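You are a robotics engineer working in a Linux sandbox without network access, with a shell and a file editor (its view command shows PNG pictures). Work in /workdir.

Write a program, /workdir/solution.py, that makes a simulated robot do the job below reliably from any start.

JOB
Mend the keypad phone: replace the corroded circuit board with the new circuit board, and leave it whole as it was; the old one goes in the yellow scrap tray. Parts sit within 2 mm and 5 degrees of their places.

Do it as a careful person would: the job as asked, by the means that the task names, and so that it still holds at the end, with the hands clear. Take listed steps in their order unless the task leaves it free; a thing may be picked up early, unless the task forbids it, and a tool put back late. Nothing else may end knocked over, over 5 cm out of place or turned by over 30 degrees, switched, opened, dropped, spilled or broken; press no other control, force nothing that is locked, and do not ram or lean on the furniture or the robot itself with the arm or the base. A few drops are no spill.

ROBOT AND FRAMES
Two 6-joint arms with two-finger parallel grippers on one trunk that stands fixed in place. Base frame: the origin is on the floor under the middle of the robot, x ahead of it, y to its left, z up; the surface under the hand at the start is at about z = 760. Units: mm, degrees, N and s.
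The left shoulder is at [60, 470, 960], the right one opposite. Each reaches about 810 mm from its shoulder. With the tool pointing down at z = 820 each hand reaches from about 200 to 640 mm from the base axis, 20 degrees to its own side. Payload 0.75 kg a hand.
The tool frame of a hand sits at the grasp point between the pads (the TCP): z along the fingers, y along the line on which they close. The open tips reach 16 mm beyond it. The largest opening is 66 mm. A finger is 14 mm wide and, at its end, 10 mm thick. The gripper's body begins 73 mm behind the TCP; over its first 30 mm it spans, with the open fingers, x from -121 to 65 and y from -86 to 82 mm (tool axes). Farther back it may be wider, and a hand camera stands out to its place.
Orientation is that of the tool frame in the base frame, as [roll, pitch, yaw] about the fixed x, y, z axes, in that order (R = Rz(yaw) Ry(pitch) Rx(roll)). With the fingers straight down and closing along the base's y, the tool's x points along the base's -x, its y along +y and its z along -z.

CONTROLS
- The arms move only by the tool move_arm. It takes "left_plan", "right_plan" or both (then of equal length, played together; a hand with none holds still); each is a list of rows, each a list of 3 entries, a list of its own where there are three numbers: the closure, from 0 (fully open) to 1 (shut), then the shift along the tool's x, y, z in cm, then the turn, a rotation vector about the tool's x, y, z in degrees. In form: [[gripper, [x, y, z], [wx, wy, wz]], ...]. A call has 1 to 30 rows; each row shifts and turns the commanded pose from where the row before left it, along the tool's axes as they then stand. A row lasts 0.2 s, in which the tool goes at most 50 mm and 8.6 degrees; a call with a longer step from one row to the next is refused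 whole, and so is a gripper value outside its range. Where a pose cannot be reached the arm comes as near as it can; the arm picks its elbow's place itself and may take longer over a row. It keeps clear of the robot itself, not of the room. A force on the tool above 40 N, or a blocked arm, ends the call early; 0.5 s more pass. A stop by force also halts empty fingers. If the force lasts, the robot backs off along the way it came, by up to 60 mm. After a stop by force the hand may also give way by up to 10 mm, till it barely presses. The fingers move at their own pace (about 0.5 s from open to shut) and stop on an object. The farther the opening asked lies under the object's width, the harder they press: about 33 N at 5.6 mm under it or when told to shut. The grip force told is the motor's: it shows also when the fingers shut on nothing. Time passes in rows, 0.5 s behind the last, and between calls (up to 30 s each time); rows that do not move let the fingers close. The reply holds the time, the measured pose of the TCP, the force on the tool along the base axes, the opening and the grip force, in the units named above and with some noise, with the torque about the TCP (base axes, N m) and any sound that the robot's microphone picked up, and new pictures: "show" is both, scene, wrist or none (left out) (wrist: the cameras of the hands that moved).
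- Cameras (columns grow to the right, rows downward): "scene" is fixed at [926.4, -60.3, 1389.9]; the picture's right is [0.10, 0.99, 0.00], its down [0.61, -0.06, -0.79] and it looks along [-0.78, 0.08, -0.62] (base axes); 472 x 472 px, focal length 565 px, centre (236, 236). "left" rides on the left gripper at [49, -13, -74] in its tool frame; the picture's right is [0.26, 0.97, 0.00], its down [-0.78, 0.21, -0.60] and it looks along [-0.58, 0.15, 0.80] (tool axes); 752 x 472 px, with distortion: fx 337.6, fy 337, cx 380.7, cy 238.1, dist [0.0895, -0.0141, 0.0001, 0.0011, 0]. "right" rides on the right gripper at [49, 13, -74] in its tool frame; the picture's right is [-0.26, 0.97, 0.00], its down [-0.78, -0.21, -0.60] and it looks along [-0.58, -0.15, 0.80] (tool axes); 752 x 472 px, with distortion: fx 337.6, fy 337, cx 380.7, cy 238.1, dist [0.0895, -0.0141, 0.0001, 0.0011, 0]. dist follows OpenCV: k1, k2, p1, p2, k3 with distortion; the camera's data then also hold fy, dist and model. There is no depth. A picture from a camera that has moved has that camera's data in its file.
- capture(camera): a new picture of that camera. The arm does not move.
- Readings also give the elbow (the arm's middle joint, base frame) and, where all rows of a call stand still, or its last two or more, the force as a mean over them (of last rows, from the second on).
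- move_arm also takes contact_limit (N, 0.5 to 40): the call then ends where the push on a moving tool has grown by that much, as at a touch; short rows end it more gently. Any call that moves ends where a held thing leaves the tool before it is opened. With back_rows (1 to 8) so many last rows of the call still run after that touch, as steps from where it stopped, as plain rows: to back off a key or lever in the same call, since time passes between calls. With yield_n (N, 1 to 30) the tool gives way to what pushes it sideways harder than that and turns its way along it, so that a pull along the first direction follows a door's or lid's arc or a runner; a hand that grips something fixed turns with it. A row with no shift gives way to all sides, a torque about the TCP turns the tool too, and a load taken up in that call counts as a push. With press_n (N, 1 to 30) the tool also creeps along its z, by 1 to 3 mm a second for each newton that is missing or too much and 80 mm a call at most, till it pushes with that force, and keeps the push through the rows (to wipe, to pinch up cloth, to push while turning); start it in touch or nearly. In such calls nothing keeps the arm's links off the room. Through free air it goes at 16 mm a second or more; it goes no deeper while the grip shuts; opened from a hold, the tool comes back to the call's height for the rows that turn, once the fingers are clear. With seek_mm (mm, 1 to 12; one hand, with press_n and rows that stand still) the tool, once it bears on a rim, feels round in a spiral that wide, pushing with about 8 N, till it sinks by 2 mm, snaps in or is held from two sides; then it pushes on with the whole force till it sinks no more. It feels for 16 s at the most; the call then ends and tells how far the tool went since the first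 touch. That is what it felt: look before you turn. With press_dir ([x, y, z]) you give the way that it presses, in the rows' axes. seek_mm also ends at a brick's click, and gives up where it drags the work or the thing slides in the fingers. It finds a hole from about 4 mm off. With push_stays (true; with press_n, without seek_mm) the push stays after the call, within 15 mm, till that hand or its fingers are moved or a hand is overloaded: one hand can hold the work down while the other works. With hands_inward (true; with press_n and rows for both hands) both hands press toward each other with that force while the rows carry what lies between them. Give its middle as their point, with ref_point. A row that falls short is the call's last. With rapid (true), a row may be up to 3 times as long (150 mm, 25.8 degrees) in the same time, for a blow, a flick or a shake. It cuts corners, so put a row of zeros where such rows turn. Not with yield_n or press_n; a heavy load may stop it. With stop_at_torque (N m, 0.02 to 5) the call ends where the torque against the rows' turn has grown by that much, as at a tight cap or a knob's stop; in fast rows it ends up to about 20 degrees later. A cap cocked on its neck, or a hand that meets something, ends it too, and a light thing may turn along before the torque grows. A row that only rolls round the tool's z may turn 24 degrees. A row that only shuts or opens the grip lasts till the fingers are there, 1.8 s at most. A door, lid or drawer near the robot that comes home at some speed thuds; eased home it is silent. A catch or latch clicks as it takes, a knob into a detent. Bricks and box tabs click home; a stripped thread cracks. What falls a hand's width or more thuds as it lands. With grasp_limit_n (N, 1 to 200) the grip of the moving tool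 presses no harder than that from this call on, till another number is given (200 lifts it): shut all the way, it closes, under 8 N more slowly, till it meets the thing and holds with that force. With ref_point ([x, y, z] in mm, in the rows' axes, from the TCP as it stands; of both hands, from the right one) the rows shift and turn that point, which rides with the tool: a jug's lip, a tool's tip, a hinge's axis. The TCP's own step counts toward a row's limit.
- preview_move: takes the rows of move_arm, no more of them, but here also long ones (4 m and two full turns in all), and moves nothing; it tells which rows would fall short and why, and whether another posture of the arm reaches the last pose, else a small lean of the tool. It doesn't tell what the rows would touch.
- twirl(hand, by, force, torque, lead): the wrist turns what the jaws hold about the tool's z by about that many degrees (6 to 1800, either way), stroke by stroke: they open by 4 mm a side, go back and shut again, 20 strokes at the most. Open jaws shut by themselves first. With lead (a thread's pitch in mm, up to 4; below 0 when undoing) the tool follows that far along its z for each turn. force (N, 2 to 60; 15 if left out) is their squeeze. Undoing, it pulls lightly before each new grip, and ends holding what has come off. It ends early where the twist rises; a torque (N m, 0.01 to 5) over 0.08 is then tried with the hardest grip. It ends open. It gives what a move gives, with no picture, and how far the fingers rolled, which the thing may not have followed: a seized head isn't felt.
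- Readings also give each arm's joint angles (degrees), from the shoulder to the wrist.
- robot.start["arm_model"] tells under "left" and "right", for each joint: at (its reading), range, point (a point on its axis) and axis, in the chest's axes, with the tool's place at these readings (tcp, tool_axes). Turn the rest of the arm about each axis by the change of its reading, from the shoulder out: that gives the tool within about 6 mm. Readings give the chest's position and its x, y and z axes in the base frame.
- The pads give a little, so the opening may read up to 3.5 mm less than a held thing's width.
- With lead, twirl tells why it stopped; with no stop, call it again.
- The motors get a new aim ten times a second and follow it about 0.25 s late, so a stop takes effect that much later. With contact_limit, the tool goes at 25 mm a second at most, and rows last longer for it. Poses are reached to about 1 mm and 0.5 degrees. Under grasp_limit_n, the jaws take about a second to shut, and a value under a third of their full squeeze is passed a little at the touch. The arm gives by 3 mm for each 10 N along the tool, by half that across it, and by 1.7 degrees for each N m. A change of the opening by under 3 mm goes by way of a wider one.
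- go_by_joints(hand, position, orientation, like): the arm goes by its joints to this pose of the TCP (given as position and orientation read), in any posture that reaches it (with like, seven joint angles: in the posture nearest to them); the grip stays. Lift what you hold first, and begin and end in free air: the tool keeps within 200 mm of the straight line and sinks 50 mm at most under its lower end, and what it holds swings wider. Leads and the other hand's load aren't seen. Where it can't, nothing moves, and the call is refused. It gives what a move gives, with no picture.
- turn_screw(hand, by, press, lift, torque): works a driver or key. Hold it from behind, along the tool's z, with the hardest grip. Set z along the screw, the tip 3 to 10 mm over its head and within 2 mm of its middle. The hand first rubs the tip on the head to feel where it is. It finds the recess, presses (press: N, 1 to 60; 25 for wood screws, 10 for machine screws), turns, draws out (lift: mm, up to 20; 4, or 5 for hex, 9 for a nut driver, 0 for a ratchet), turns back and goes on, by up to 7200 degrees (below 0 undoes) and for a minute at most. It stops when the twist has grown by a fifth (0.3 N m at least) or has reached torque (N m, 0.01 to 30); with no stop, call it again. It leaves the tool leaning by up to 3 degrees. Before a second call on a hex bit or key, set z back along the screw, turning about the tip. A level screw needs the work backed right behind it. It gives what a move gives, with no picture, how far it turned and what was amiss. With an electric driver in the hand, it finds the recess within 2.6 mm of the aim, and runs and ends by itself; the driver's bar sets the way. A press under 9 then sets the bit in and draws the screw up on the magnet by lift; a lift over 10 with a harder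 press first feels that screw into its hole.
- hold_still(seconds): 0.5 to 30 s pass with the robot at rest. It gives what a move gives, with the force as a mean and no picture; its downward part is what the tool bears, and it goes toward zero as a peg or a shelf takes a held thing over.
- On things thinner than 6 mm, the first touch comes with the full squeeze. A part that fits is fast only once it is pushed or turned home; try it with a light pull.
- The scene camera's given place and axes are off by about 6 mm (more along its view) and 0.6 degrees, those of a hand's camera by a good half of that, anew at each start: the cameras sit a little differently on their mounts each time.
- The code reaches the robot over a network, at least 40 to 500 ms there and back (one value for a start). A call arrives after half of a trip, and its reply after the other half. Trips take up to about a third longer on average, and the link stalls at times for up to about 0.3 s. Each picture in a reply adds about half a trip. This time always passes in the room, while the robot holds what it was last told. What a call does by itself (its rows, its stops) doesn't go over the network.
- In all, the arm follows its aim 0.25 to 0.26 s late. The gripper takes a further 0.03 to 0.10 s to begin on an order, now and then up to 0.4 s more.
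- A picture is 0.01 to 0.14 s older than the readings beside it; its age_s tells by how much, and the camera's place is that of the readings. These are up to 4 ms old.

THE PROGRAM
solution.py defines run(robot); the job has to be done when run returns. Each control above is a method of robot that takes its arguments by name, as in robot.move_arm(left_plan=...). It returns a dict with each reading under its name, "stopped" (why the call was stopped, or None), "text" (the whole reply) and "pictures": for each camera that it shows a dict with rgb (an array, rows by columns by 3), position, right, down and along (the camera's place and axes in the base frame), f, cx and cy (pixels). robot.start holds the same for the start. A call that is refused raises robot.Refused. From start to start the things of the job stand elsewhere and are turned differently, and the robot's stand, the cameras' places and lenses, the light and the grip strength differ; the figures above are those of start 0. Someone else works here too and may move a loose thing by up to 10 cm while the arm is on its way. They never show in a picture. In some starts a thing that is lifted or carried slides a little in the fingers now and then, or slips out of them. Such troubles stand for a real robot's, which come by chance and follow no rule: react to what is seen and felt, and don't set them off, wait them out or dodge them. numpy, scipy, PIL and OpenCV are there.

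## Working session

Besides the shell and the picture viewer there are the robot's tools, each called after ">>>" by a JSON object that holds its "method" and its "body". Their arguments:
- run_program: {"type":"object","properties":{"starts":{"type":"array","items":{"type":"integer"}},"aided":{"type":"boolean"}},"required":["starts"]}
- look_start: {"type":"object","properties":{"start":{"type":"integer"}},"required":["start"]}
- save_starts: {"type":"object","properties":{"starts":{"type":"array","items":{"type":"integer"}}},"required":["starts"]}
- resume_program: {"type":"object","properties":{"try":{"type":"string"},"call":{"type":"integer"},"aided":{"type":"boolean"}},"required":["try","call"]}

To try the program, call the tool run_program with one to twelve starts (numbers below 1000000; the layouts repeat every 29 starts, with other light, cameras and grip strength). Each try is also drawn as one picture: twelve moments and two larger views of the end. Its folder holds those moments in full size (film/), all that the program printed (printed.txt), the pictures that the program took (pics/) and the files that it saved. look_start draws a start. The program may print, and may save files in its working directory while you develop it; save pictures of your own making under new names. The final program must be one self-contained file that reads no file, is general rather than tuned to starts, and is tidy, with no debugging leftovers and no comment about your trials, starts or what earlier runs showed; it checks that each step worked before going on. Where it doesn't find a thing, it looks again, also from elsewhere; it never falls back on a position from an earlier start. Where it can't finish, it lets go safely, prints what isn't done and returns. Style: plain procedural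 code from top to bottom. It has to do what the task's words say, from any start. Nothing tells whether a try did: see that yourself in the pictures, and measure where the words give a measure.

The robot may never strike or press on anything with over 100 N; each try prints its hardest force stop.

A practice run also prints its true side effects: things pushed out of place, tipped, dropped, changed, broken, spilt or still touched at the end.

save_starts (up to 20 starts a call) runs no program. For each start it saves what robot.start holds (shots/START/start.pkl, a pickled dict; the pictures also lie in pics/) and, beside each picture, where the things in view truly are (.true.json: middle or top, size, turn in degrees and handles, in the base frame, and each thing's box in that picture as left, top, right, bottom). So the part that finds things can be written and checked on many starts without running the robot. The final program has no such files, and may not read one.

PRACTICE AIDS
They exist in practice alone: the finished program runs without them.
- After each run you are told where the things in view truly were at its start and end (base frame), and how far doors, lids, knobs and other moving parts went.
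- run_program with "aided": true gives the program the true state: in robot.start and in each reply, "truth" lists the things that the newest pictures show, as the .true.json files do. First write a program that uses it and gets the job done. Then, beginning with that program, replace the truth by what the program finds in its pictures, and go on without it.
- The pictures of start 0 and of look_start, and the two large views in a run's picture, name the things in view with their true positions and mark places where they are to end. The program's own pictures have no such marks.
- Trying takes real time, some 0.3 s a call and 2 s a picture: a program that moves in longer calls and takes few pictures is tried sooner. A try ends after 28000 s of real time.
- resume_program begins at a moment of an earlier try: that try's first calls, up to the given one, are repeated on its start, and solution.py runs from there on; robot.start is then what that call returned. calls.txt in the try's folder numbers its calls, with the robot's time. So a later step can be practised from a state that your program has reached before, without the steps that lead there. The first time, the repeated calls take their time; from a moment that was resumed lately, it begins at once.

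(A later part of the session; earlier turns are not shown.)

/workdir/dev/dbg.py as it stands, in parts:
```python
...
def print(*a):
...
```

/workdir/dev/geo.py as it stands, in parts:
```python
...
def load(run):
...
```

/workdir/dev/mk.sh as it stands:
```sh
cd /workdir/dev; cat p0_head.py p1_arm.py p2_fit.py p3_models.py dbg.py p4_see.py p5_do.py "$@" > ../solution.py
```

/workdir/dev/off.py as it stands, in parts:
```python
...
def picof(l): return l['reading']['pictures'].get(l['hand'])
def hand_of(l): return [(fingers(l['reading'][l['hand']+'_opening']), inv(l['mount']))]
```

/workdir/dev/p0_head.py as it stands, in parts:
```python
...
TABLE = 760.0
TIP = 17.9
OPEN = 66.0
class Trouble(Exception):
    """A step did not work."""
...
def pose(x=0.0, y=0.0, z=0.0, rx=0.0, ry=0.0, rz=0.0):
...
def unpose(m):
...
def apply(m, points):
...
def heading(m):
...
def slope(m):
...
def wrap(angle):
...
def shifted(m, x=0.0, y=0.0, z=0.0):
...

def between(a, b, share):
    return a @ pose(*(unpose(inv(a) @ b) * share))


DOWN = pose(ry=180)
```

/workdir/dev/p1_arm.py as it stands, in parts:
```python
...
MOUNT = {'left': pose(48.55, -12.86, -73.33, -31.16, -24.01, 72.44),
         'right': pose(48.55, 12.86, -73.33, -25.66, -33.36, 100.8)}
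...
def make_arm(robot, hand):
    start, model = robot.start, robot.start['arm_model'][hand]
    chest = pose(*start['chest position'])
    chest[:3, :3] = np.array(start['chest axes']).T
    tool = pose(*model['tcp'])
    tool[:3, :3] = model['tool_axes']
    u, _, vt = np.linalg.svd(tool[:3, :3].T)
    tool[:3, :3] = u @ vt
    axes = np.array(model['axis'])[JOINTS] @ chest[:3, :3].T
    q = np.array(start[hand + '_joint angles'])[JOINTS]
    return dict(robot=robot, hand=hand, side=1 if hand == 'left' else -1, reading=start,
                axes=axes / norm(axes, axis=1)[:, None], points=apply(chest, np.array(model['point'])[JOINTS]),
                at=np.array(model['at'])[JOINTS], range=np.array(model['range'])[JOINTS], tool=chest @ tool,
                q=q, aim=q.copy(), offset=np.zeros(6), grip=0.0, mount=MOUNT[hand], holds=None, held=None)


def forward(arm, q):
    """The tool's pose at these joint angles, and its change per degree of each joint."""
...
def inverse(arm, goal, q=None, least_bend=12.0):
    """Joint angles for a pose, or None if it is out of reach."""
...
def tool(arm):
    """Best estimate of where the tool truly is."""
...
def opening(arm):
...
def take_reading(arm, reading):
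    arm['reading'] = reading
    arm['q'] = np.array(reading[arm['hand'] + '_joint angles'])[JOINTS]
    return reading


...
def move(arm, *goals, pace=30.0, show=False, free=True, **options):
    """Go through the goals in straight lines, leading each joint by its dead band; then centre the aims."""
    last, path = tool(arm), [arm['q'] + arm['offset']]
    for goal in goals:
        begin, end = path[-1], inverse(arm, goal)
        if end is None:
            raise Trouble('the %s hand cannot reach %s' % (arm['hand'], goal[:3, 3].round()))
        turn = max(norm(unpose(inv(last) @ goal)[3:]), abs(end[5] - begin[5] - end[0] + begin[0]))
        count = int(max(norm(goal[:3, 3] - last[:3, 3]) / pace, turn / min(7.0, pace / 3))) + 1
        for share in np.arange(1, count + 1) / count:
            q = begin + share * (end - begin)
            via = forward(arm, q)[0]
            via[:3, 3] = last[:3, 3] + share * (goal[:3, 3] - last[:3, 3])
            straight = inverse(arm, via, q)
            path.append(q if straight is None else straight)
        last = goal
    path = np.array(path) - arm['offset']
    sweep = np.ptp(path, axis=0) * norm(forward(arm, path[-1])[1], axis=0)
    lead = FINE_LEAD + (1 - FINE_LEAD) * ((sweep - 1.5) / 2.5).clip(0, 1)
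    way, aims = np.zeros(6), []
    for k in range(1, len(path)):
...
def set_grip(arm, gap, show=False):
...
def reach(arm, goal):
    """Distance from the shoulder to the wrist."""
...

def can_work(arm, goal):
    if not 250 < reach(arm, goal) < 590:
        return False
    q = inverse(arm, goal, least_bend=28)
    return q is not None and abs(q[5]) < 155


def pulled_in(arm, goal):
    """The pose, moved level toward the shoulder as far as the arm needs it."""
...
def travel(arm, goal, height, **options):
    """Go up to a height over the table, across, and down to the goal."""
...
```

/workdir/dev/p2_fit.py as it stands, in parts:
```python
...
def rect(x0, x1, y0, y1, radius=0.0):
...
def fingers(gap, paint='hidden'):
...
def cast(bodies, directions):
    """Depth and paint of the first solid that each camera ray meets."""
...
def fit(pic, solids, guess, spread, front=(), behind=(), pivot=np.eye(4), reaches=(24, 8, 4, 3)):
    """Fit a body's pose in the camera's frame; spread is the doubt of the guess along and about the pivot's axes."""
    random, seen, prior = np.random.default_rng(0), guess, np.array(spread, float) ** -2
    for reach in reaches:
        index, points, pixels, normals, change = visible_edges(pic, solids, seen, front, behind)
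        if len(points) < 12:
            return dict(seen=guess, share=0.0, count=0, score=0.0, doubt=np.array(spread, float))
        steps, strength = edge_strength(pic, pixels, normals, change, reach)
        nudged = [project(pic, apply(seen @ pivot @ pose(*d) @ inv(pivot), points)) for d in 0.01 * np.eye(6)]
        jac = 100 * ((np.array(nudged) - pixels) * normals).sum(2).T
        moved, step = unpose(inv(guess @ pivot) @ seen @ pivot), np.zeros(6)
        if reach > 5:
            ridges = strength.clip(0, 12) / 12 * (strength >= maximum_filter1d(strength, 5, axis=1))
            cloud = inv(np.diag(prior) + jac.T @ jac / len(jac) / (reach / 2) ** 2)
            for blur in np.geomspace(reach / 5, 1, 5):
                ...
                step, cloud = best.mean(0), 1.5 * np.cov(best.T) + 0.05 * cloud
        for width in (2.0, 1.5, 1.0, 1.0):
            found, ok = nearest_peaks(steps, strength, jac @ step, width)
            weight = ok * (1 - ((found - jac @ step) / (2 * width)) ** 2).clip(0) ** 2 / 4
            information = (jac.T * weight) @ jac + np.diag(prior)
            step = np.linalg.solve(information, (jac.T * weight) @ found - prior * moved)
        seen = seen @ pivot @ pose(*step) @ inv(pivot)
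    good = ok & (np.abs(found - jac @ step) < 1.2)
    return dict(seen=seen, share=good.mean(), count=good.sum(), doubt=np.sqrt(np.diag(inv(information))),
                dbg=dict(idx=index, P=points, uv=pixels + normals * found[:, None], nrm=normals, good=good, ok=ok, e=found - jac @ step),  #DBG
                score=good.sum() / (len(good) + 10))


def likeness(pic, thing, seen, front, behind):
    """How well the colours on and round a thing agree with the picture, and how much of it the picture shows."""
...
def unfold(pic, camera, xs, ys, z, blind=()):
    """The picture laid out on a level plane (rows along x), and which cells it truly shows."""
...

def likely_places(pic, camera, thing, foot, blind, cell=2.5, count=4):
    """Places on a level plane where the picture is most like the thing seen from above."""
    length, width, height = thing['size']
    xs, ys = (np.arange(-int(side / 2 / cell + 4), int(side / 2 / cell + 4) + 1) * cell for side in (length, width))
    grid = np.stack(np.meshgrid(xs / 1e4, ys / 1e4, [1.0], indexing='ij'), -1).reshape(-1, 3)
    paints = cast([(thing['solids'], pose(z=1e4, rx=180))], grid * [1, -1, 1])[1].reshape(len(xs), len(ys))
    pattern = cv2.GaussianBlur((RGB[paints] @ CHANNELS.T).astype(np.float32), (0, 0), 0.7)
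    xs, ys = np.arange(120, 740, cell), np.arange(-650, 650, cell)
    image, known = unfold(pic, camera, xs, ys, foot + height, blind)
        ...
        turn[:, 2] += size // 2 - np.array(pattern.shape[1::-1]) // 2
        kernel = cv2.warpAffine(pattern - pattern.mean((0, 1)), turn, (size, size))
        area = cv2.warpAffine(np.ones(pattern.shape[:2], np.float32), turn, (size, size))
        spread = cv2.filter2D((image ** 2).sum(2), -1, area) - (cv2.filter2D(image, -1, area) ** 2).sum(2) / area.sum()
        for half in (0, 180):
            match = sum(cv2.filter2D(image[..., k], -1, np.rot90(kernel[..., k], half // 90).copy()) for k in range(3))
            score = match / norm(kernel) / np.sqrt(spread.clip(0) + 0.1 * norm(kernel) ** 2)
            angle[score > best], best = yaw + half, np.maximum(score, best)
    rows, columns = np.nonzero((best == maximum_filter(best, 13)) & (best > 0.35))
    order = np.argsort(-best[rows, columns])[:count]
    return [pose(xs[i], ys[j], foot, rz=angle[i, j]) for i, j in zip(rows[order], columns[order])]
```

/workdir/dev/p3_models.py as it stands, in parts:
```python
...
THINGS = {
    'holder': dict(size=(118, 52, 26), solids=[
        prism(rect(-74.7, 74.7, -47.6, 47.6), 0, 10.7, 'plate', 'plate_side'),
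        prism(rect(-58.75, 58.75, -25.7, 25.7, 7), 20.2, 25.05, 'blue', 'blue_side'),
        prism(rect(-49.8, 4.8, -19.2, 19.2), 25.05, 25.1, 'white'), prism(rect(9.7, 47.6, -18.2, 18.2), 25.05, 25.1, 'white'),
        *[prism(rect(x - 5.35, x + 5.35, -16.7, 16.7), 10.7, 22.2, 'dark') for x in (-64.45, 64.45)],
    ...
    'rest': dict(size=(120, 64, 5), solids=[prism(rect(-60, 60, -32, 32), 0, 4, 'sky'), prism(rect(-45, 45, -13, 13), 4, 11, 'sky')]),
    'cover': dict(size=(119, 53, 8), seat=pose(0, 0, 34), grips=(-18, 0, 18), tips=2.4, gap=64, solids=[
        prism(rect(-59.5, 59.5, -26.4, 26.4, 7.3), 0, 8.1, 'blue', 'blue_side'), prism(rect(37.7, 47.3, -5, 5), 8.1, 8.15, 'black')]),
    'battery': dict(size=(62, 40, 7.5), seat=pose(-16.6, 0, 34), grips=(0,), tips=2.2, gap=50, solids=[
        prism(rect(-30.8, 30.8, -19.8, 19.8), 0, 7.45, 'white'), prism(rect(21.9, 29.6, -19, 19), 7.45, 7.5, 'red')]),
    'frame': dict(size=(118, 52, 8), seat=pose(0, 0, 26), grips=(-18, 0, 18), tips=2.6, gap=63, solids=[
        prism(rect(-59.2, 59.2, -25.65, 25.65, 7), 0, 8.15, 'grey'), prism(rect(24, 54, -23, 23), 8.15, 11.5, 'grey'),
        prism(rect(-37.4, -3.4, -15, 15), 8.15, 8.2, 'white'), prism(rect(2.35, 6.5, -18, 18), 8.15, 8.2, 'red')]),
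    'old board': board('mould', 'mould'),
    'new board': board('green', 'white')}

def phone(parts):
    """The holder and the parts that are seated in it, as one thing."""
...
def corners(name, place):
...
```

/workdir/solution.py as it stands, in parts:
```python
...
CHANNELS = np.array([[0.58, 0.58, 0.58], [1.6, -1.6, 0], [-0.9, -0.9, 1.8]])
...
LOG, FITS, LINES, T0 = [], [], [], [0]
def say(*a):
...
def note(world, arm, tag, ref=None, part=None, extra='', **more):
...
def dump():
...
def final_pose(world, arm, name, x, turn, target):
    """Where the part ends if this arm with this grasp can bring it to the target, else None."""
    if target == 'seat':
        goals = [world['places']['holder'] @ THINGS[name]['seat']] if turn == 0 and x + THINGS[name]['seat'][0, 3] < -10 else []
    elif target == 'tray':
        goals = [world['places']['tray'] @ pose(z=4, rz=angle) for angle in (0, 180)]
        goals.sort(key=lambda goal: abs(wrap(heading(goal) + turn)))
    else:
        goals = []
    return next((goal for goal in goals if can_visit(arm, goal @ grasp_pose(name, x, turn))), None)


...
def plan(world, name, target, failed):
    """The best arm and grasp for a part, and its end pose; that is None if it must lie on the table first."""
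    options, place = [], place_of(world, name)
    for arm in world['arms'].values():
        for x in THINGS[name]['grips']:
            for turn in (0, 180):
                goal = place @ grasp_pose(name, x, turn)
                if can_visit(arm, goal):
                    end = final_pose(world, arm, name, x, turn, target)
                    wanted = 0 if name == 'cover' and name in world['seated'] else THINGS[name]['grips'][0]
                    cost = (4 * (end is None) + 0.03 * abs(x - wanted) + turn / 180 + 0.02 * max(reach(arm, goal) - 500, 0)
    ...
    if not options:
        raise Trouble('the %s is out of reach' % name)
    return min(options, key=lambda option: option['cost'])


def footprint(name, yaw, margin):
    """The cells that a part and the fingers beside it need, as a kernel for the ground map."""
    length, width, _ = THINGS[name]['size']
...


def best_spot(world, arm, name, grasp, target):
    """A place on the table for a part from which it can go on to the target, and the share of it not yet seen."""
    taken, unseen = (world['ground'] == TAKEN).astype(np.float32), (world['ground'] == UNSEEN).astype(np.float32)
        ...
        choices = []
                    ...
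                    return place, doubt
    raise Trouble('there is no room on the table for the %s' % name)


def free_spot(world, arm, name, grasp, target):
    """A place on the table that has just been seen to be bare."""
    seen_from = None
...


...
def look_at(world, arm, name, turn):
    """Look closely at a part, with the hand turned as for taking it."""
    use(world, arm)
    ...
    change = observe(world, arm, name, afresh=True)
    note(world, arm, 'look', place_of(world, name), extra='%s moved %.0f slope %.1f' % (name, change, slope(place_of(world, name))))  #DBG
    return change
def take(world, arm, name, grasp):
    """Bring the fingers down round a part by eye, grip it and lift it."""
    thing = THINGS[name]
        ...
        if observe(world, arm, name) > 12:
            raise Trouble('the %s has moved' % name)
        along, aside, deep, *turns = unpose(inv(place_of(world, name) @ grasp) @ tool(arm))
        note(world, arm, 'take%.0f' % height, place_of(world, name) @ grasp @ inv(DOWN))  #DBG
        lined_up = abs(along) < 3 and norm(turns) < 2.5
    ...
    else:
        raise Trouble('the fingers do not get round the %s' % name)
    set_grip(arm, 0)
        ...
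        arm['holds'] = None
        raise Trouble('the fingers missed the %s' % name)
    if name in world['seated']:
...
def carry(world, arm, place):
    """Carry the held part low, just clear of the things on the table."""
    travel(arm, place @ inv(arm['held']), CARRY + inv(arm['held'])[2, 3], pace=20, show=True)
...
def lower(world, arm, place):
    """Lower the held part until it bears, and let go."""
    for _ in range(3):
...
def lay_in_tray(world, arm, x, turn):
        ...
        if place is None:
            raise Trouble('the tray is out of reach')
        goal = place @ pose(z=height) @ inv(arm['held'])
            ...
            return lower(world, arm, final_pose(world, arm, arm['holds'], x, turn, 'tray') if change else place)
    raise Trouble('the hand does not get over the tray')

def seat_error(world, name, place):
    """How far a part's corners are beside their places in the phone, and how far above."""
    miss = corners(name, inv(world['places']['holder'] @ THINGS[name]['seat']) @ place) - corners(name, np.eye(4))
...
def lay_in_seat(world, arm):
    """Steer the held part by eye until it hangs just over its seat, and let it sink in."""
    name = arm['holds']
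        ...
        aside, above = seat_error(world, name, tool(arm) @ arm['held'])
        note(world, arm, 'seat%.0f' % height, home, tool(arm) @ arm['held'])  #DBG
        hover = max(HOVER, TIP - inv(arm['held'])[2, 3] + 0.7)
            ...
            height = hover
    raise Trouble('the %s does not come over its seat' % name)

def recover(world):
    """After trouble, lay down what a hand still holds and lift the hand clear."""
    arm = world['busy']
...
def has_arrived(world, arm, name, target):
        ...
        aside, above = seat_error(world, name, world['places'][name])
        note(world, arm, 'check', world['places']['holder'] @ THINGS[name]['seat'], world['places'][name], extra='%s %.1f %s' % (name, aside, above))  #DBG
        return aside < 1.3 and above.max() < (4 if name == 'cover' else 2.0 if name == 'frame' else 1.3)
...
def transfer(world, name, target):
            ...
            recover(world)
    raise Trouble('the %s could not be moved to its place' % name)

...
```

```bash
cd /workdir; cat > tmp/v3.py <<'E'
exec(open('/workdir/dev/off.py').read())
D=pickle.load(open('tmp/D.pkl','rb'))
GX,GY=np.arange(150,700,2.5),np.arange(-650,650,2.5)
ims=[]
for s,L in D.items():
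    hx=L[0]['truth']['keypad phone holder']['centre'][0]
    row=[]
    for l in [l for l in L if l['tag']=='survey']:
        eye=l['tool']@l['mount']
        image,known=unfold(picof(l),eye,GX,GY,TABLE,hand_of(l))
        known &= np.hypot(GX[:, None] - eye[0, 3], GY - eye[1, 3]) < 1.3 * (eye[2, 3] - TABLE)
        tint = image @ CHANNELS[1:].T / (image.sum(2, keepdims=True) + 30)
        ang=np.degrees(np.arctan2(tint[...,1],tint[...,0])); sat=norm(tint,axis=2)
        tab=known&(GX[:,None]>hx-130)&(ang>-70)&(ang<0); flo=known&(GX[:,None]<hx-195)&(sat>.1)
        print(s,l['hand'][0],hx,'table',np.percentile(ang[tab],[1,10,50,90,99]).round(),np.percentile(sat[tab],[1,10,50]).round(2),'floor',flo.sum(),np.percentile(ang[flo],[10,50,90,99]).round() if flo.sum()>30 else '')
E
python tmp/v3.py
```

```text
1 l 350.0 table [-53. -41. -38. -36. -34.] [0.02 0.18 0.28] floor 0 
1 r 350.0 table [-66. -44. -37. -35. -29.] [0.   0.08 0.38] floor 0 
3 l 350.0 table [-62. -41. -37. -35. -34.] [0.03 0.25 0.35] floor 0 
3 r 350.0 table [-66. -45. -38. -36. -30.] [0.03 0.19 0.42] floor 0 
6 l 450.0 table [-44. -40. -36. -34. -33.] [0.1  0.16 0.3 ] floor 1026 [-61. -60. -59. -58.]
6 r 450.0 table [-59. -40. -37. -35. -33.] [0.07 0.2  0.34] floor 922 [-61. -59. -58. -57.]
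10 l 350.0 table [-64. -41. -38. -36. -35.] [0.03 0.24 0.32] floor 0 
10 r 350.0 table [-64. -48. -37. -35. -29.] [0.02 0.09 0.38] floor 0 
13 l 350.0 table [-39. -37. -35. -34. -32.] [0.11 0.2  0.3 ] floor 0 
13 r 350.0 table [-64. -37. -35. -33. -27.] [0.01 0.16 0.31] floor 0 
16 l 450.0 table [-67. -42. -39. -37. -35.] [0.07 0.25 0.34] floor 660 [-59. -58. -48. -36.]
16 r 450.0 table [-66. -41. -38. -36. -35.] [0.06 0.28 0.41] floor 908 [-61. -60. -59. -58.]
17 l 450.0 table [-38. -36. -34. -33. -30.] [0.14 0.22 0.3 ] floor 1034 [-56. -54. -51. -49.]
17 r 450.0 table [-66. -42. -37. -35. -29.] [0.02 0.15 0.33] floor 862 [-57. -56. -50. -49.]
18 l 350.0 table [-44. -39. -37. -34. -33.] [0.09 0.16 0.26] floor 0 
18 r 350.0 table [-67. -43. -38. -36. -35.] [0.02 0.14 0.4 ] floor 0 
22 l 450.0 table [-62. -37. -35. -34. -33.] [0.04 0.25 0.36] floor 681 [-57. -56. -55. -54.]
22 r 450.0 table [-65. -47. -36. -35. -29.] [0.05 0.1  0.42] floor 1326 [-54. -53. -52. -52.]
24 l 350.0 table [-45. -40. -37. -35. -33.] [0.12 0.19 0.3 ] floor 0 
24 r 350.0 table [-64. -40. -36. -35. -29.] [0.01 0.14 0.37] floor 0 
26 l 350.0 table [-45. -42. -37. -35. -34.] [0.14 0.19 0.29] floor 0 
26 r 350.0 table [-65. -39. -35. -34. -23.] [0.02 0.1  0.34] floor 0 
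28 l 350.0 table [-36. -34. -33. -30. -26.] [0.09 0.16 0.25] floor 0 
28 r 350.0 table [-64. -39. -36. -34. -29.] [0.01 0.12 0.34] floor 0 
```

```bash
cd /workdir; cp -r dev dev_v1; python - <<'E'
p='dev/p1_arm.py'; s=open(p).read()
s=s.replace("""mount=MOUNT[hand], holds=None, held=None)""","""mount=MOUNT[hand], holds=None, held=None, heard='')""")
s=s.replace("""    arm['reading'] = reading
""","""    arm['reading'] = reading
    arm['heard'] += reading.get('heard', '')
""")
s=s.replace("""        for share in np.arange(1, count + 1) / count:
            q = begin + share * (end - begin)
            via = forward(arm, q)[0]
""","""        leans = [pose(rz=-heading(m)) @ m for m in (last, goal)]
        for share in np.arange(1, count + 1) / count:
            q = begin + share * (end - begin)
            via = pose(rz=heading(forward(arm, q)[0])) @ between(*leans, share)
""")
s=s.replace("""def can_work(arm, goal):
    if not 250 < reach(arm, goal) < 590:
        return False
""","""def can_work(arm, goal):
    if not 250 < reach(arm, goal) < 590 or reach(arm, shifted(goal, z=45)) > 592:
        return False
""")
open(p,'w').write(s)

p='dev/p2_fit.py'; s=open(p).read()
s=s.replace("""            return dict(seen=guess, share=0.0, count=0, score=0.0, doubt=np.array(spread, float))""","""            return dict(seen=guess, score=0.0)""")
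s=s.replace("""    return dict(seen=seen, share=good.mean(), count=good.sum(), doubt=np.sqrt(np.diag(inv(information))),
""","""    return dict(seen=seen,
                share=good.mean(),  #DBG
""")
open(p,'w').write(s)

p='dev/p3_models.py'; s=open(p).read()
s=s.replace("grips=(-18, 0, 18), tips=2.4, gap=64, solids=[","grips=(-18, 0, 18), tips=2.4, gap=64,\n                  presses=((0, 8.1), (-32, 8.1), (30, 8.1)), solids=[")
s=s.replace("grips=(-18, 0, 18), tips=2.6, gap=63, solids=[","grips=(-18, 0, 18), tips=2.6, gap=63,\n                  presses=((-2, 8.1), (-30, 8.1), (38, 11.5)), solids=[")
open(p,'w').write(s)
E
cat > dev/p4_see.py <<'E'


# ---------------------------------------------------------------- seeing

GRID_X, GRID_Y = np.arange(150, 700, 2.5), np.arange(-650, 650, 2.5)
UNSEEN, FREE, TAKEN = 0, 1, 2


def seat_of(world, name):
    return world['places']['holder'] @ THINGS[name]['seat']


def place_of(world, name):
    if name in world['seated'] and 'holder' in world['places']:
        return seat_of(world, name)
    return world['places'].get(name)


def hand_view(arm):
    """The hand camera's newest picture, its pose, and the things that ride in front of it."""
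    riders = {'fingers': (fingers(opening(arm)), inv(arm['mount']))}
    if arm['holds']:
        riders[arm['holds']] = THINGS[arm['holds']]['solids'], inv(arm['mount']) @ arm['held']
    return arm['reading']['pictures'][arm['hand']], tool(arm) @ arm['mount'], riders


def scene_view(world):
    pic = world['robot'].capture(camera='scene')['pictures']['scene']
    u, _, vt = np.linalg.svd(np.c_[pic['right'], pic['down'], pic['along']])
    eye = pose(*pic['position'])
    eye[:3, :3] = u @ vt
    return pic, eye, {}


def calibrate(arm):
    """Measure how the camera sits on the hand, from the outlines of the fingers."""
    nominal, found = MOUNT[arm['hand']], []
    for gap in (44, 54, OPEN):
        pic = set_grip(arm, gap, show=True)['pictures'][arm['hand']]
        fits = [fit(pic, fingers(opening(arm), 'dark'), inv(nominal @ pose(z=depth)), (2.5, 2.5, 4, 0.3, 0.3, 0.3),
                    pivot=nominal, reaches=(30, 10, 4, 3)) for depth in (-8, 0, 8)]
        found.append(unpose(inv(max(fits, key=lambda f: f['score'])['seen'] @ nominal)))
    arm['mount'] = nominal @ pose(*np.median(found, 0))
    say('mount', arm['hand'], np.median(found, 0), np.ptp(found, axis=0)[:3])  #DBG


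def surroundings(world, name, view):
    """A thing's model, the bodies that may hide it and those that may lie behind it."""
    _, eye, riders = view
    front, behind = [body for other, body in riders.items() if other != name], []
    for other in THINGS:
        if other != name and place_of(world, other) is not None and not (name == 'holder' and other in world['seated']):
            covers = 'seat' in THINGS[other] and 'seat' not in THINGS[name]
            (front if covers else behind).append((THINGS[other]['solids'], inv(eye) @ place_of(world, other)))
    return phone(world['seated']) if name == 'holder' else THINGS[name], front, behind


def fit_near(world, name, view, place, wide):
    """Fit a thing near a place: its pose, how well edges and colours agree, and a merit for comparing places."""
    pic, eye, _ = view
    thing, front, behind = surroundings(world, name, view)
    seen = inv(eye) @ place
    far = np.clip(12 * pic['f'] / norm(seen[:3, 3]), 8, 40).round()
    lean = 8 if 'seat' in thing else 4
    spread, reaches = ((7, 7, 9, lean, lean, 6), (far, max(far // 3, 6), 4, 3)) if wide else ((2, 2, 2, 1, 1, 1), (10, 4, 3))
    found = fit(pic, thing['solids'], seen, spread, front, behind, reaches=reaches)
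    alike, shown = likeness(pic, thing, found['seen'], front, behind)
    place = eye @ found['seen']
    merit = (found['score'] + 0.3 * alike - 0.005 * slope(place) - 0.5 * max(0.6 - shown, 0)
             - 0.01 * max(TABLE - 10 - place[2, 3], 0))
    return dict(found, place=place, alike=alike, merit=merit)


def spot(world, name, view, guess, afresh=False):
    """The pose in which a picture shows a thing near a guess, or None; afresh, it may also lie end for end."""
    fits = [] if afresh else [fit_near(world, name, view, guess, False)]
    if afresh or fits[0]['score'] < 0.82:
        fits.append(fit_near(world, name, view, guess, True))
    if afresh:
        turned = fit_near(world, name, view, guess @ pose(rz=180), True)
        fits = [turned] if turned['score'] > fits[0]['score'] + 0.02 else fits
        fits.append(fit_near(world, name, view, fits[0]['place'], True))
    best = max(fits, key=lambda f: f['score'])
    world['last'] = world.get('last', '') + ' %s %.2f/%.2f' % (name[:3], best['score'], best['alike'])  #DBG
    FITS.append((name, best))  #DBG
    return best['place'] if best['score'] > 0.58 and best['alike'] > 0.3 else None


def search(world, name, view, near=None):
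    """The most likely pose of a thing anywhere in a picture, with its merit."""
    pic, eye, _ = view
    thing, front, _ = surroundings(world, name, view)
    others = [place for other, place in world['places'].items() if other != name]
    best = dict(merit=0.0, place=None)
    for foot in (2, 28) if 'seat' in thing else (0,):
        for guess in likely_places(pic, eye, thing, TABLE + foot, front, near):
            for turn in (0, 180):
                found = fit_near(world, name, view, guess @ pose(rz=turn), True)
                found['merit'] -= 0.15 * any(apart(found['place'], other) < 35 for other in others)
                best = max(best, found, key=lambda f: f['merit'])
    world['last'] = world.get('last', '') + ' %s m%.2f %.2f/%.2f' % (name[:3], best['merit'], best.get('score', 0), best.get('alike', 0))  #DBG
    FITS.append((name, best))  #DBG
    return best


def sight_holder(world, arm, afresh=False):
    """Correct the arm's readings by what its camera sees of the holder."""
    holder, view = world['places']['holder'], hand_view(arm)
    found = spot(world, 'holder', view, holder, afresh)
    if found is None and afresh:
        best = search(world, 'holder', view)
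        found = best['place'] if best['merit'] > 0.85 else None
    if found is None:
        raise Trouble('the holder is not seen')
    if arm['offset'].any() and apart(found, holder) > 25:
        world['places']['holder'] = level(found, TABLE)
        raise Trouble('the holder has moved')
    if abs(heading(inv(holder) @ found)) > 90:
        holder = world['places']['holder'] = holder @ pose(rz=180)
    q = inverse(arm, holder @ inv(found) @ tool(arm), arm['q'] + arm['offset'], least_bend=3)
    if q is None or np.abs(q - arm['q']).max() > 20:
        raise Trouble('the view of the holder does not agree with the arm')
    arm['offset'] = q - arm['q']


def watch(world, arm, name, afresh=False):
    """Measure a loose thing anew in the hand camera's picture; give how far it is from where it was thought."""
    guess = world['places'][name]
    found = spot(world, name, hand_view(arm), guess, afresh)
    if found is None:
        world['lost'].setdefault(name, world['places'].pop(name))
        raise Trouble('the %s is not where it was' % name)
    world['places'][name] = found
    world['lost'].pop(name, None)
    return norm(found[:3, 3] - guess[:3, 3])


def is_holding(arm):
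    return arm['holds'] is not None and -5 < opening(arm) - THINGS[arm['holds']]['size'][1] < 4


def watch_held(world, arm):
    """Check that the part is still between the fingers, and measure how it sits there."""
    name = arm['holds']
    found = spot(world, name, hand_view(arm), tool(arm) @ arm['held']) if is_holding(arm) else None
    if found is None:
        raise Trouble('the %s has slipped' % name)
    arm['held'] = inv(tool(arm)) @ found


def observe(world, arm, name, afresh=False):
    """Update all that matters for handling a part; give how far the part is from where it was thought."""
    places = world['places']
    if name in world['seated']:
        sight_holder(world, arm, afresh)
        return 0.0
    change = watch(world, arm, name, afresh)
    if afresh and name == 'new board' and 'rest' not in places:
        best = search(world, 'rest', hand_view(arm), near=places[name])
        if best['merit'] > 0.8:
            places['rest'] = best['place']
    for other in ('rest', 'tray') if afresh else ():
        if other in places and apart(places[other], places[name]) < 110:
            found = spot(world, other, hand_view(arm), places[other], True)
            if found is not None:
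                places[other] = found
                watch(world, arm, name)
    return change


def map_ground(world, view):
    """Mark where a picture shows bare table and where something else."""
    pic, eye, riders = view
    image, known = unfold(pic, eye, GRID_X, GRID_Y, TABLE, riders.values())
    tint = image @ CHANNELS[1:].T / (image.sum(2, keepdims=True) + 30)
    usual = np.median(tint[known & (GRID_X[:, None] > 300)], 0)
    along, across = tint @ usual / (usual @ usual), tint @ (usual[::-1] * [1, -1]) / (usual @ usual)
    bare = (along > 0.22) & (np.abs(across) < 0.05 + 0.13 * along)
    bare = cv2.morphologyEx(bare.astype(np.uint8), cv2.MORPH_CLOSE, np.ones((2, 2))) > 0
    known &= np.hypot(GRID_X[:, None] - eye[0, 3], GRID_Y - eye[1, 3]) < 1.3 * (eye[2, 3] - TABLE)
    world['ground'][known] = np.where(bare, FREE, TAKEN)[known]


def rest_arm(arm):
    travel(arm, pose(290, 330 * arm['side'], TABLE + 260) @ DOWN, 150)


def view_from_above(arm, point, height):
    way = point - arm['points'][1, :2]
    arm['grip'] = 0.0
    goal = pose(*point, TABLE + height, rz=np.degrees(np.arctan2(way[1], way[0]))) @ pose(-15 - 0.17 * height) @ DOWN
    travel(arm, pulled_in(arm, goal), 110, show=True)
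    return hand_view(arm)


def use(world, arm):
    """Clear the way for an arm, and let it take its bearings from the holder the first time."""
    if world['busy'] is not arm and world['busy'] is not None:
        rest_arm(world['busy'])
    world['busy'] = arm
    if 'holder' in world['places'] and not arm['offset'].any():
        for height in (170, 110):
            view_from_above(arm, world['places']['holder'][:2, 3], height)
            sight_holder(world, arm, afresh=True)
            note(world, arm, 'adjust', extra=arm['offset'])  #DBG


def arm_for(world, point):
    """The arm at work if the point is within its reach, else the nearer one."""
    arm = world['busy']
    if arm is None or norm(point - arm['points'][1, :2]) > 615:
        arm = world['arms']['left' if point[1] > 0 else 'right']
    use(world, arm)
    return arm


def survey(world, arm, point):
    use(world, arm)
    view = view_from_above(arm, point, 240)
    map_ground(world, view)
    note(world, arm, 'survey', ground=world['ground'].copy())  #DBG
    return view


def find(world, name):
    """Look for a thing round its last place, with the scene camera and all over the table; ask less of it with each view."""
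    last = world['lost'].get(name)
    points = [None]
    if last is not None:
        x, y = last[:2, 3]
        points = [(x, y), None, (x - 90, y), (x + 70, y), (x, y + 110), (x, y - 110)]
    near = [last] * len(points)
    points += [(x, y) for y in (170, 340, 0, -170, -340) for x in (350, 490)]
    best = dict(merit=0.0)
    for count, point in enumerate(points):
        if point is None:
            view = scene_view(world)
        else:
            point = np.array([np.clip(point[0], 280, 600), point[1]], float)
            view = survey(world, arm_for(world, point), point)
        found = search(world, name, view, near[count] if count < len(near) else None)
        say('find', name, point, world.pop('last'), None if found['place'] is None else unpose(found['place']))  #DBG
        if found['merit'] > best['merit']:
            upright = point is None or 'seat' not in THINGS[name]
            best = dict(found, place=level(found['place'], TABLE) if upright else found['place'])
        if best['merit'] > 1.0 - 0.04 * count:
            world['places'][name] = best['place']
            return
    raise Trouble('the %s is not found' % name)
E
python - <<'E'
p='/workdir/dev/p0_head.py'; s=open(p).read()
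s=s.replace("""def between(""","""def level(m, z):
    return pose(m[0, 3], m[1, 3], z, rz=heading(m))


def apart(a, b):
    return norm(a[:2, 3] - b[:2, 3])


def between(""")
open(p,'w').write(s)
p='/workdir/dev/p2_fit.py'; s=open(p).read()
s=s.replace("""def likely_places(pic, camera, thing, foot, blind, cell=2.5, count=4):""","""def likely_places(pic, camera, thing, foot, blind, near=None, cell=2.5, count=4):""")
s=s.replace("""    rows, columns = np.nonzero((best == maximum_filter(best, 13)) & (best > 0.35))""","""    if near is not None:
        best *= np.hypot(xs[:, None] - near[0, 3], ys - near[1, 3]) < 160
    rows, columns = np.nonzero((best == maximum_filter(best, 13)) & (best > 0.35))""")
open(p,'w').write(s)
E
cat > dev/p5_do.py <<'E'


# ---------------------------------------------------------------- planning

CARRY = 52.0
HOVER = 2.8
STACK = ['new board', 'frame', 'battery', 'cover']


def grasp_pose(name, x, turn=0, lean=0):
    """The tool in the part's frame: at x along it, turned about the upright, leaning toward its camera."""
    return pose(x, 0, THINGS[name]['tips'], rz=turn) @ pose(-8, ry=-lean) @ pose(8, 0, TIP) @ DOWN


def final_pose(world, arm, name, x, turn, target):
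    """Where the part ends if this arm with this grasp can bring it to the target, else None."""
    goals = []
    if target == 'seat' and turn == 0 and x + THINGS[name]['seat'][0, 3] < -10:
        goals = [seat_of(world, name)]
    elif target == 'tray':
        goals = [world['places']['tray'] @ pose(z=4, rz=angle) for angle in (0, 180)]
        goals.sort(key=lambda goal: abs(wrap(heading(goal) + turn)))
    return next((goal for goal in goals if can_work(arm, goal @ grasp_pose(name, x, turn))), None)


def blocked(world, name, goal):
    """How far short of this grasp the fingertips would meet another thing."""
    half = THINGS[name]['gap'] / 2
    tips = np.array([[x, side * (half + y), 500 + TIP] for x in (-4, 3, 10) for y in (-2, 3) for side in (-1, 1)])
    eye = goal @ pose(z=-500)
    others = [other for other in THINGS if other != name and place_of(world, other) is not None]
    depth = cast([(THINGS[other]['solids'], inv(eye) @ place_of(world, other)) for other in others], tips / (500 + TIP))[0]
    return max(0.0, 500 + TIP + THINGS[name]['tips'] - 1.5 - depth.min())


def plan(world, name, target, failed):
    """The best arm and grasp for a part, and its end pose; that is None if it must lie on the table first."""
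    options, place, grips = [], place_of(world, name), THINGS[name]['grips']
    for lean, skew in (0, 0), (12, 0), (24, 0), (24, 20), (24, -20):
        for arm, x, turn in product(world['arms'].values(), grips, (0, 180)):
            grasp = grasp_pose(name, x, turn + skew, lean)
            if can_work(arm, place @ grasp):
                end = None if lean else final_pose(world, arm, name, x, turn, target)
                wanted = 0 if name == 'cover' and name in world['seated'] else grips[0]
                cost = (4 * (end is None) + 0.03 * abs(x - wanted) + turn / 180 + 0.02 * max(reach(arm, place @ grasp) - 500, 0)
                        + 0.6 * (arm is not world['busy']) + 3 * failed.count((x, turn))
                        + (0 if name in world['seated'] else 2.5 * blocked(world, name, place @ grasp)))
                options.append(dict(cost=cost, arm=arm, x=x, turn=turn, skew=skew, end=end, grasp=grasp,
                                    closed=grasp_pose(name, x, turn, lean)))
        if options:
            return min(options, key=lambda option: option['cost'])
    world['lost'].setdefault(name, world['places'].pop(name, place))
    raise Trouble('the %s is out of reach' % name)


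def footprint(name, yaw, margin):
    """The cells that a part and the fingers beside it need, as a kernel for the ground map."""
    length, width, _ = THINGS[name]['size']
    outline = np.c_[rect(-length / 2 - margin, length / 2 + margin, -width / 2 - margin - 8, width / 2 + margin + 8), np.zeros(4)]
    cells = apply(pose(rz=yaw), outline)[:, 1::-1] / 2.5 + 40
    return cv2.fillConvexPoly(np.zeros((81, 81), np.float32), cells.round().astype(np.int32), 1)


def best_spot(world, arm, name, grasp, target):
    """A place on the table for a part from which it can go on to the target, and the share of it not yet seen."""
    holder, arms = world['places']['holder'], world['arms'].values()
    taken, unseen = (world['ground'] == TAKEN).astype(np.float32), (world['ground'] == UNSEEN).astype(np.float32)
    for other, place in world['places'].items():
        outline = corners(other, place) if other != 'holder' else apply(place, np.c_[rect(-77, 77, -53, 53), np.zeros(4)])
        cv2.fillConvexPoly(taken, ((outline[:, 1::-1] - [GRID_Y[0], GRID_X[0]]) / 2.5).round().astype(np.int32), 1)
    x, y = np.meshgrid(GRID_X, GRID_Y, indexing='ij')

    def span(hand, goal):
        wrist = apply(goal, [0, 0, -200]) - hand['points'][1]
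        return np.hypot(x + wrist[0], y + wrist[1])

    grip = THINGS[name]['grips'][0]
    onward = [hand for hand in arms if final_pose(world, hand, name, grip, 0, 'tray' if target == 'tray' else 'seat') is not None]
    shared = np.maximum(*[span(hand, DOWN) for hand in arms]) < 670
    base = 0.25 * np.hypot(x - holder[0, 3], y - holder[1, 3]) + 150 * shared * (target == 'aside')
    choices = []
    for margin, yaw in product((16, 9, 3), range(-180, 180, 30)):
        kernel = footprint(name, yaw, margin)
        doubt, clear = cv2.filter2D(unseen, -1, kernel) / kernel.sum(), cv2.filter2D(taken, -1, kernel) < 0.5
        for hand in onward or [arm]:
            spans = np.array([span(arm, pose(rz=yaw) @ grasp), span(hand, pose(rz=yaw) @ grasp_pose(name, grip))])
            usable = clear & (spans.min(0) > 280) & (spans.max(0) < 582) & (x > holder[0, 3] - 135) & (x < 600)
            cost = base + 40 * doubt + 0.7 * (spans.max(0) - 460).clip(0) + 0.5 * (360 - spans.min(0)).clip(0)
            cost = np.where(usable, cost + 0.15 * abs(yaw) + 5 * (16 - margin) + 20 * (hand is not arm), np.inf)
            cell = np.unravel_index(cost.argmin(), cost.shape)
            if usable[cell]:
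                choices.append((cost[cell], pose(x[cell], y[cell], TABLE, rz=yaw), hand, doubt[cell]))
    for _, place, hand, doubt in sorted(choices, key=lambda choice: choice[0]):
        if can_work(arm, place @ grasp) and can_work(hand, place @ grasp_pose(name, grip)):
            return place, doubt
    raise Trouble('there is no room on the table for the %s' % name)


def free_spot(world, arm, name, grasp, target):
    """A place on the table that has just been seen to be bare."""
    seen_from = None
    for _ in range(8):
        place, doubt = best_spot(world, arm, name, grasp, target)
        if seen_from is not None and doubt < 0.03 and apart(place, seen_from) < 90:
            break
        seen_from = place
        survey(world, arm, place[:2, 3])
    return place


# ---------------------------------------------------------------- handling

def look_at(world, arm, name, turn, height):
    """Look closely at a part, with the hand turned as for taking it."""
    use(world, arm)
    arm['grip'] = 1 - THINGS[name]['gap'] / OPEN
    place = place_of(world, name)
    goal = pulled_in(arm, level(place, place[2, 3]) @ pose(rz=turn) @ pose(-THINGS[name]['size'][0] / 4 - 6, 0, height) @ DOWN)
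    travel(arm, goal, 95 if apart(goal, tool(arm)) > 70 else 0, show=True)
    change = observe(world, arm, name, afresh=True)
    note(world, arm, 'look', place_of(world, name), extra='%s moved %.0f slope %.1f' % (name, change, slope(place_of(world, name))))  #DBG
    return change


def inspect(world, name):
    """Measure where a part lies; near the holder, measure both in one picture."""
    place = world['places'][name]
    arm = arm_for(world, place[:2, 3])
    look_at(world, arm, name, 180 * (abs(wrap(heading(place) - heading(tool(arm) @ DOWN))) > 90), 55)
    if apart(world['places'][name], world['places']['holder']) < 45:
        seen = inv(tool(arm)) @ world['places'][name]
        sight_holder(world, arm)
        world['places'][name] = tool(arm) @ seen
        note(world, arm, 'check', seat_of(world, name), world['places'][name], extra='%s %.1f %s' % (name, *seat_error(world, name, world['places'][name])))  #DBG


def unseat(world, name):
    if name in world['seated']:
        world['places'][name] = seat_of(world, name)
        world['seated'].remove(name)


def take(world, name, way):
    """Bring the fingers down round a part by eye, grip it and lift it."""
    thing, arm, grasp = THINGS[name], way['arm'], way['grasp']
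    gap, skew = OPEN if way['skew'] else thing['gap'], np.radians(abs(way['skew']))
    room = (gap - thing['size'][1] / np.cos(skew) - 10 * np.tan(skew)) / 2
    clear = thing['size'][2] - thing['tips'] + 3
    arm['grip'], height, patience = 1 - gap / OPEN, clear + 15, 0.0
    for _ in range(16):
        move(arm, place_of(world, name) @ pose(z=height) @ grasp, pace=20 if height > clear else 6, show=True)
        if observe(world, arm, name) > 12:
            raise Trouble('the %s has moved' % name)
        along, aside, deep, *turns = unpose(inv(place_of(world, name) @ grasp) @ tool(arm))
        note(world, arm, 'take%.0f' % height, place_of(world, name) @ grasp @ inv(DOWN))  #DBG
        lined_up = abs(along) < 3 and norm(turns) < 2.5
        if height > clear:
            height = clear if room < 4 or abs(aside) > 2.5 else 0
        elif height > 0:
            height = 0 if lined_up and abs(aside) < room - 2 + patience else clear
        elif lined_up and abs(aside) < 1.8 and -1.5 - patience < deep < 2.2:
            break
        elif abs(aside) > room - 0.8 and deep < -1.5:
            height = clear
        patience += 0.15
    else:
        raise Trouble('the fingers do not get round the %s' % name)
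    set_grip(arm, 0)
    unseat(world, name)
    arm['holds'], arm['held'] = name, inv(tool(arm)) @ world['places'].pop(name) @ grasp @ inv(way['closed'])
    note(world, arm, 'grip')  #DBG
    if not is_holding(arm):
        raise Trouble('the fingers missed the %s' % name)
    move(arm, shifted(tool(arm), z=16), pace=3, show=True)
    watch_held(world, arm)
    note(world, arm, 'lift', extra=unpose(inv(way['closed'] @ arm['held'])))  #DBG


def carry(arm, place):
    """Carry the held part low, just clear of the things on the table."""
    goal = place @ inv(arm['held'])
    travel(arm, goal, CARRY + inv(arm['held'])[2, 3] if apart(goal, tool(arm)) > 12 else 0, pace=20, show=True)


def release(world, arm):
    name = arm['holds']
    world['places'][name] = tool(arm) @ arm['held']
    arm['holds'] = None
    set_grip(arm, THINGS[name]['gap'])
    move(arm, pulled_in(arm, shifted(tool(arm), z=24)), pace=8)


def lower(world, arm, place):
    """Lower the held part until it bears, and let go."""
    for _ in range(3):
        move(arm, shifted(place, z=-12) @ inv(arm['held']), pace=2.5, free=False, contact_limit=4)
        note(world, arm, 'lower', place, tool(arm) @ arm['held'])  #DBG
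        if not is_holding(arm) or (tool(arm) @ arm['held'])[2, 3] < place[2, 3] + 4:
            break
    release(world, arm)


def lay_down(world, arm, place):
    carry(arm, shifted(place, z=14))
    watch_held(world, arm)
    lower(world, arm, place)


def lay_in_tray(world, arm, x, turn):
    change = np.inf
    for height in (CARRY - 4, 28, 28, 28, 28):
        place = final_pose(world, arm, arm['holds'], x, turn, 'tray')
        if place is None:
            raise Trouble('the tray is out of reach')
        if change < 3:
            return lower(world, arm, place)
        carry(arm, place @ pose(z=height))
        watch_held(world, arm)
        change = watch(world, arm, 'tray', afresh=height > 28) + (height - 28)
        note(world, arm, 'tray', world['places']['tray'], tool(arm) @ arm['held'])  #DBG
    raise Trouble('the hand does not get over the tray')


def seat_error(world, name, place):
    """How far a part's corners are beside their places in the phone, and how far above."""
    miss = corners(name, inv(seat_of(world, name)) @ place) - corners(name, np.eye(4))
    return np.abs(miss[:, :2]).max(), miss[:, 2]


def lay_in_seat(world, arm):
    """Steer the held part by eye until it hangs just over its seat, and let it sink in."""
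    name, height = arm['holds'], 8.0
    carry(arm, shifted(seat_of(world, name), z=20))
    watch_held(world, arm)
    sight_holder(world, arm)
    arm['heard'] = ''
    for attempt in range(30):
        move(arm, shifted(seat_of(world, name), z=height) @ inv(arm['held']), pace=6, show=True)
        watch_held(world, arm)
        sight_holder(world, arm)
        aside, above = seat_error(world, name, tool(arm) @ arm['held'])
        note(world, arm, 'seat%.0f' % height, seat_of(world, name), tool(arm) @ arm['held'])  #DBG
        hover = max(HOVER, TIP - inv(arm['held'])[2, 3] + 0.7)
        if aside < 0.6 + 0.03 * attempt and above.max() < hover + 2:
            return release(world, arm)
        if aside < 2.5:
            height = hover
    raise Trouble('the %s does not come over its seat' % name)


def press_home(world, name):
    """Press a part with the fingertips at its middle and its ends; tell whether its catches hold it."""
    arm = world['busy']
    arm['grip'] = 0.6
    for x, height in THINGS[name]['presses']:
        top = pulled_in(arm, seat_of(world, name) @ pose(x, 0, height + TIP) @ DOWN)
        move(arm, shifted(top, z=12), pace=12)
        move(arm, shifted(top, z=-20), pace=2.5, free=False, contact_limit=7)
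        note(world, arm, 'press', top @ inv(DOWN))  #DBG
        move(arm, shifted(tool(arm), z=14), pace=4)
    inspect(world, name)
    aside, above = seat_error(world, name, world['places'][name])
    return aside < 1.4 and above.mean() < (1.7 if 'snap' in arm['heard'] else 0.8)


def recover(world):
    """After trouble, lay down what a hand still holds and lift the hand clear."""
    arm = world['busy']
    if arm is None:
        return
    try:
        if is_holding(arm):
            place = best_spot(world, arm, arm['holds'], inv(arm['held']), 'aside')[0]
            carry(arm, shifted(place, z=25))
            if is_holding(arm):
                lower(world, arm, place)
    except Trouble as trouble:
        print(trouble)
    try:
        if is_holding(arm):
            lower(world, arm, level(tool(arm) @ arm['held'], TABLE))
        elif arm['holds']:
            world['lost'][arm['holds']], arm['holds'] = tool(arm) @ arm['held'], None
        move(arm, pulled_in(arm, shifted(tool(arm), z=max(TABLE + 95 - tool(arm)[2, 3], 5))), pace=15)
    except Trouble as trouble:
        print(trouble)


def lies_at(world, name, target):
    """Whether a part, as last seen, lies where it should."""
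    place = world['places'].get(name)
    if place is None:
        return False
    if target == 'seat':
        aside, above = seat_error(world, name, place)
        return aside < 1.4 and above.max() < (3.2 if 'presses' in THINGS[name] else 1.3)
    if target == 'tray':
        return (np.abs(corners(name, inv(world['places']['tray']) @ place)) < [73, 41, 18]).all()
    return np.abs(inv(world['places']['holder']) @ place)[:2, 3] @ [0.7, 1] > 75 and place[2, 3] < TABLE + 20


def bring(world, name, target, failed):
    """Take a part and bring it to the target, or to the table if one grasp cannot do that."""
    for _ in range(5):
        way = plan(world, name, target, failed)
        arm, turn = way['arm'], way['turn']
        say('PLAN', name, target, arm['hand'], way['x'], turn, way['skew'], 'direct' if way['end'] is not None else 'table', '%.1f' % way['cost'])  #DBG
        place = free_spot(world, arm, name, way['closed'], target) if way['end'] is None else None
        change = look_at(world, arm, name, turn, 85)
        way = plan(world, name, target, failed)
        if change < 30 and way['arm'] is arm and way['turn'] == turn and (way['end'] is not None or place is not None):
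            break
    else:
        raise Trouble('no grasp suits the %s' % name)
    if way['end'] is None and not can_work(arm, place @ way['closed']):
        place = best_spot(world, arm, name, way['closed'], target)[0]
    failed.append((way['x'], turn))
    take(world, name, way)
    failed.clear()
    if way['end'] is None:
        say('spot', place[:2, 3], heading(place))  #DBG
        lay_down(world, arm, place)
    elif target == 'tray':
        lay_in_tray(world, arm, way['x'], turn)
    else:
        lay_in_seat(world, arm)
    return way['end'] is not None


def transfer(world, name, target):
    """Get a part into its seat, into the tray or aside; False if it will not go into its seat."""
    failed, misses = [], 0
    for _ in range(14):
        try:
            for needed in [name] + ['tray'] * (target == 'tray'):
                if place_of(world, needed) is None:
                    find(world, needed)
            if misses or not lies_at(world, name, target):
                misses += bring(world, name, target, failed)
            inspect(world, name)
            if lies_at(world, name, target):
                if target != 'seat' or 'presses' not in THINGS[name] or press_home(world, name):
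                    return True
                misses = max(misses, 1)
            if target == 'seat' and misses >= 3:
                return False
        except Trouble as trouble:
            print(trouble)
            recover(world)
    raise Trouble('the %s could not be moved to its place' % name)


# ---------------------------------------------------------------- the job

def reassemble(world):
    """Seat the parts in turn; where one will not go in, lay it aside and see to the one below."""
    for _ in range(10):
        name = STACK[len(world['seated'])]
        if transfer(world, name, 'seat'):
            del world['places'][name]
            world['seated'].append(name)
            if world['seated'] == STACK:
                return
        else:
            transfer(world, name, 'aside')
            for below in world['seated'][-1:]:
                unseat(world, below)
    raise Trouble('the parts do not go into their seats')


def run(robot):
    arms = {hand: make_arm(robot, hand) for hand in ('left', 'right')}
    world = dict(robot=robot, arms=arms, busy=None, places={}, lost={}, seated=['old board', 'frame', 'battery', 'cover'],
                 ground=np.full((len(GRID_X), len(GRID_Y)), UNSEEN))
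    to_do = ['open the phone', 'put the old board in the tray', 'fit the new board and close the phone']
    try:
        for arm in arms.values():
            rest_arm(arm)
            calibrate(arm)
        for name in ('holder', 'tray', 'new board'):
            find(world, name)
        for name in ('cover', 'battery', 'frame'):
            transfer(world, name, 'aside')
        to_do.pop(0)
        transfer(world, 'old board', 'tray')
        to_do.pop(0)
        reassemble(world)
        to_do.pop(0)
    except Trouble as trouble:
        print(trouble)
        recover(world)
    except Exception:  #DBG
        import traceback; print(traceback.format_exc()[-600:])  #DBG
    for arm in arms.values():
        try:
            rest_arm(arm)
        except Trouble as trouble:
            print(trouble)
    print('Not done: ' + '; '.join(to_do) if to_do else 'The phone is mended and the old board is in the tray.')
    dump()  #DBG
E
sed -i '1i from itertools import product\n' dev/p0_head.py
sed -i 's/ "\$@"//' dev/mk.sh; sh dev/mk.sh; python -c "import solution"; python -m pyflakes solution.py 2>&1 | head
```

```text
python3.13: No module named pyflakes
```

```bash
cd /workdir; sed -i "s/if best\['merit'\] > 1.0 - 0.04 \* count:/if best['merit'] > max(1.0 - 0.04 * count, 0.8):/" dev/p4_see.py; sh dev/mk.sh
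cat > tmp/t1.py <<'E'
import sys,pickle,time; sys.path.insert(0,'/workdir')
from solution import *
class R: start=pickle.load(open('shots/6/start.pkl','rb'))
arms={h:make_arm(R,h) for h in('left','right')}
L=pickle.load(open('runs/024_start6/log.pkl','rb'))
S=[l for l in L if l['tag']=='survey']
w=dict(robot=R,arms=arms,busy=arms['right'],places=dict(S[0]['places']),lost={},seated=S[0]['seated'],ground=np.full((len(GRID_X), len(GRID_Y)), UNSEEN))
for l in S: map_ground(w,(l['reading']['pictures'][l['hand']],l['tool']@l['mount'],{'f':(fingers(66),inv(l['mount']))})) if l is not S[1] else 0
for n in('cover','battery','frame'):
    t=time.time(); way=plan(w,n,'aside',[]); p,d=best_spot(w,way['arm'],n,way['closed'],'aside'); print(n,way['arm']['hand'],unpose(p),d,time.time()-t); w['seated'].remove(n); w['places'][n]=p
way=plan(w,'new board','seat',[]); print(way['arm']['hand'],way['end'],unpose(best_spot(w,way['arm'],'new board',way['closed'],'seat')[0]))
for x,y,a in [(523,91,60),(523,91,50),(560,91,0),(560,120,-40),(600,150,60),(600,150,0)]:
    w['places']['battery']=pose(x,y,TABLE,rz=a)
    try:
        way=plan(w,'battery','seat',[]); print(x,y,a,way['arm']['hand'],way['turn'],way['skew'],unpose(way['closed']@inv(DOWN)),unpose(best_spot(w,way['arm'],'battery',way['closed'],'seat')[0]))
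    except Trouble as t: print(x,y,a,t)
im=np.array([[90,90,90],[255,255,255],[0,0,160]],np.uint8)[w['ground']]; cv2.imwrite('tmp/a.png',cv2.resize(im[::-1,::-1],None,fx=2,fy=2))
E
python tmp/t1.py
```

```text
Traceback (most recent call last):
  File "/workdir/tmp/t1.py", line 4, in <module>
    arms={h:make_arm(R,h) for h in('left','right')}
            ~~~~~~~~^^^^^
  File "/workdir/solution.py", line 82, in make_arm
    start, model = robot.start, robot.start['arm_model'][hand]
                                ~~~~~~~~~~~^^^^^^^^^^^^^
KeyError: 'arm_model'
```

```bash
cd /workdir; cat dev/kin.py | head -20; grep -rl arm_model --include=*.pkl --include=*.json --include=*.txt . 2>/dev/null | head -5
```

```text
from geo import *
def fk(m,q):
    M=np.eye(4)
    for j in range(7):
        a=np.array(m['axis'][j]); p=np.array(m['point'][j])
        if not a.any(): continue
        R=Rot.from_rotvec(a/np.linalg.norm(a)*(q[j]-m['at'][j]),degrees=True).as_matrix()
        M=M@T(R,p-R@p)
    return T(p=(0,0,960))@M@T(Rot.from_matrix(np.array(m['tool_axes']).T).as_matrix(),m['tcp'])
ACT=[0,1,3,4,5,6]
def jacq(m,q):
    M=fk(m,q)
    return np.array([lg(inv(M)@fk(m,q+np.eye(7)[j]*.01))*100 for j in ACT]).T
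def ik(m,M,q):
    q=np.array(q,float)
    for i in range(5):
        q[ACT]+=np.linalg.solve(jacq(m,q),lg(inv(fk(m,q))@M))
    return q
./tmp/D.pkl
./runs/015_start0/printed.txt
./runs/006_start0/log.pkl
./runs/023_start1/log.pkl
./runs/023_start16/log.pkl
```

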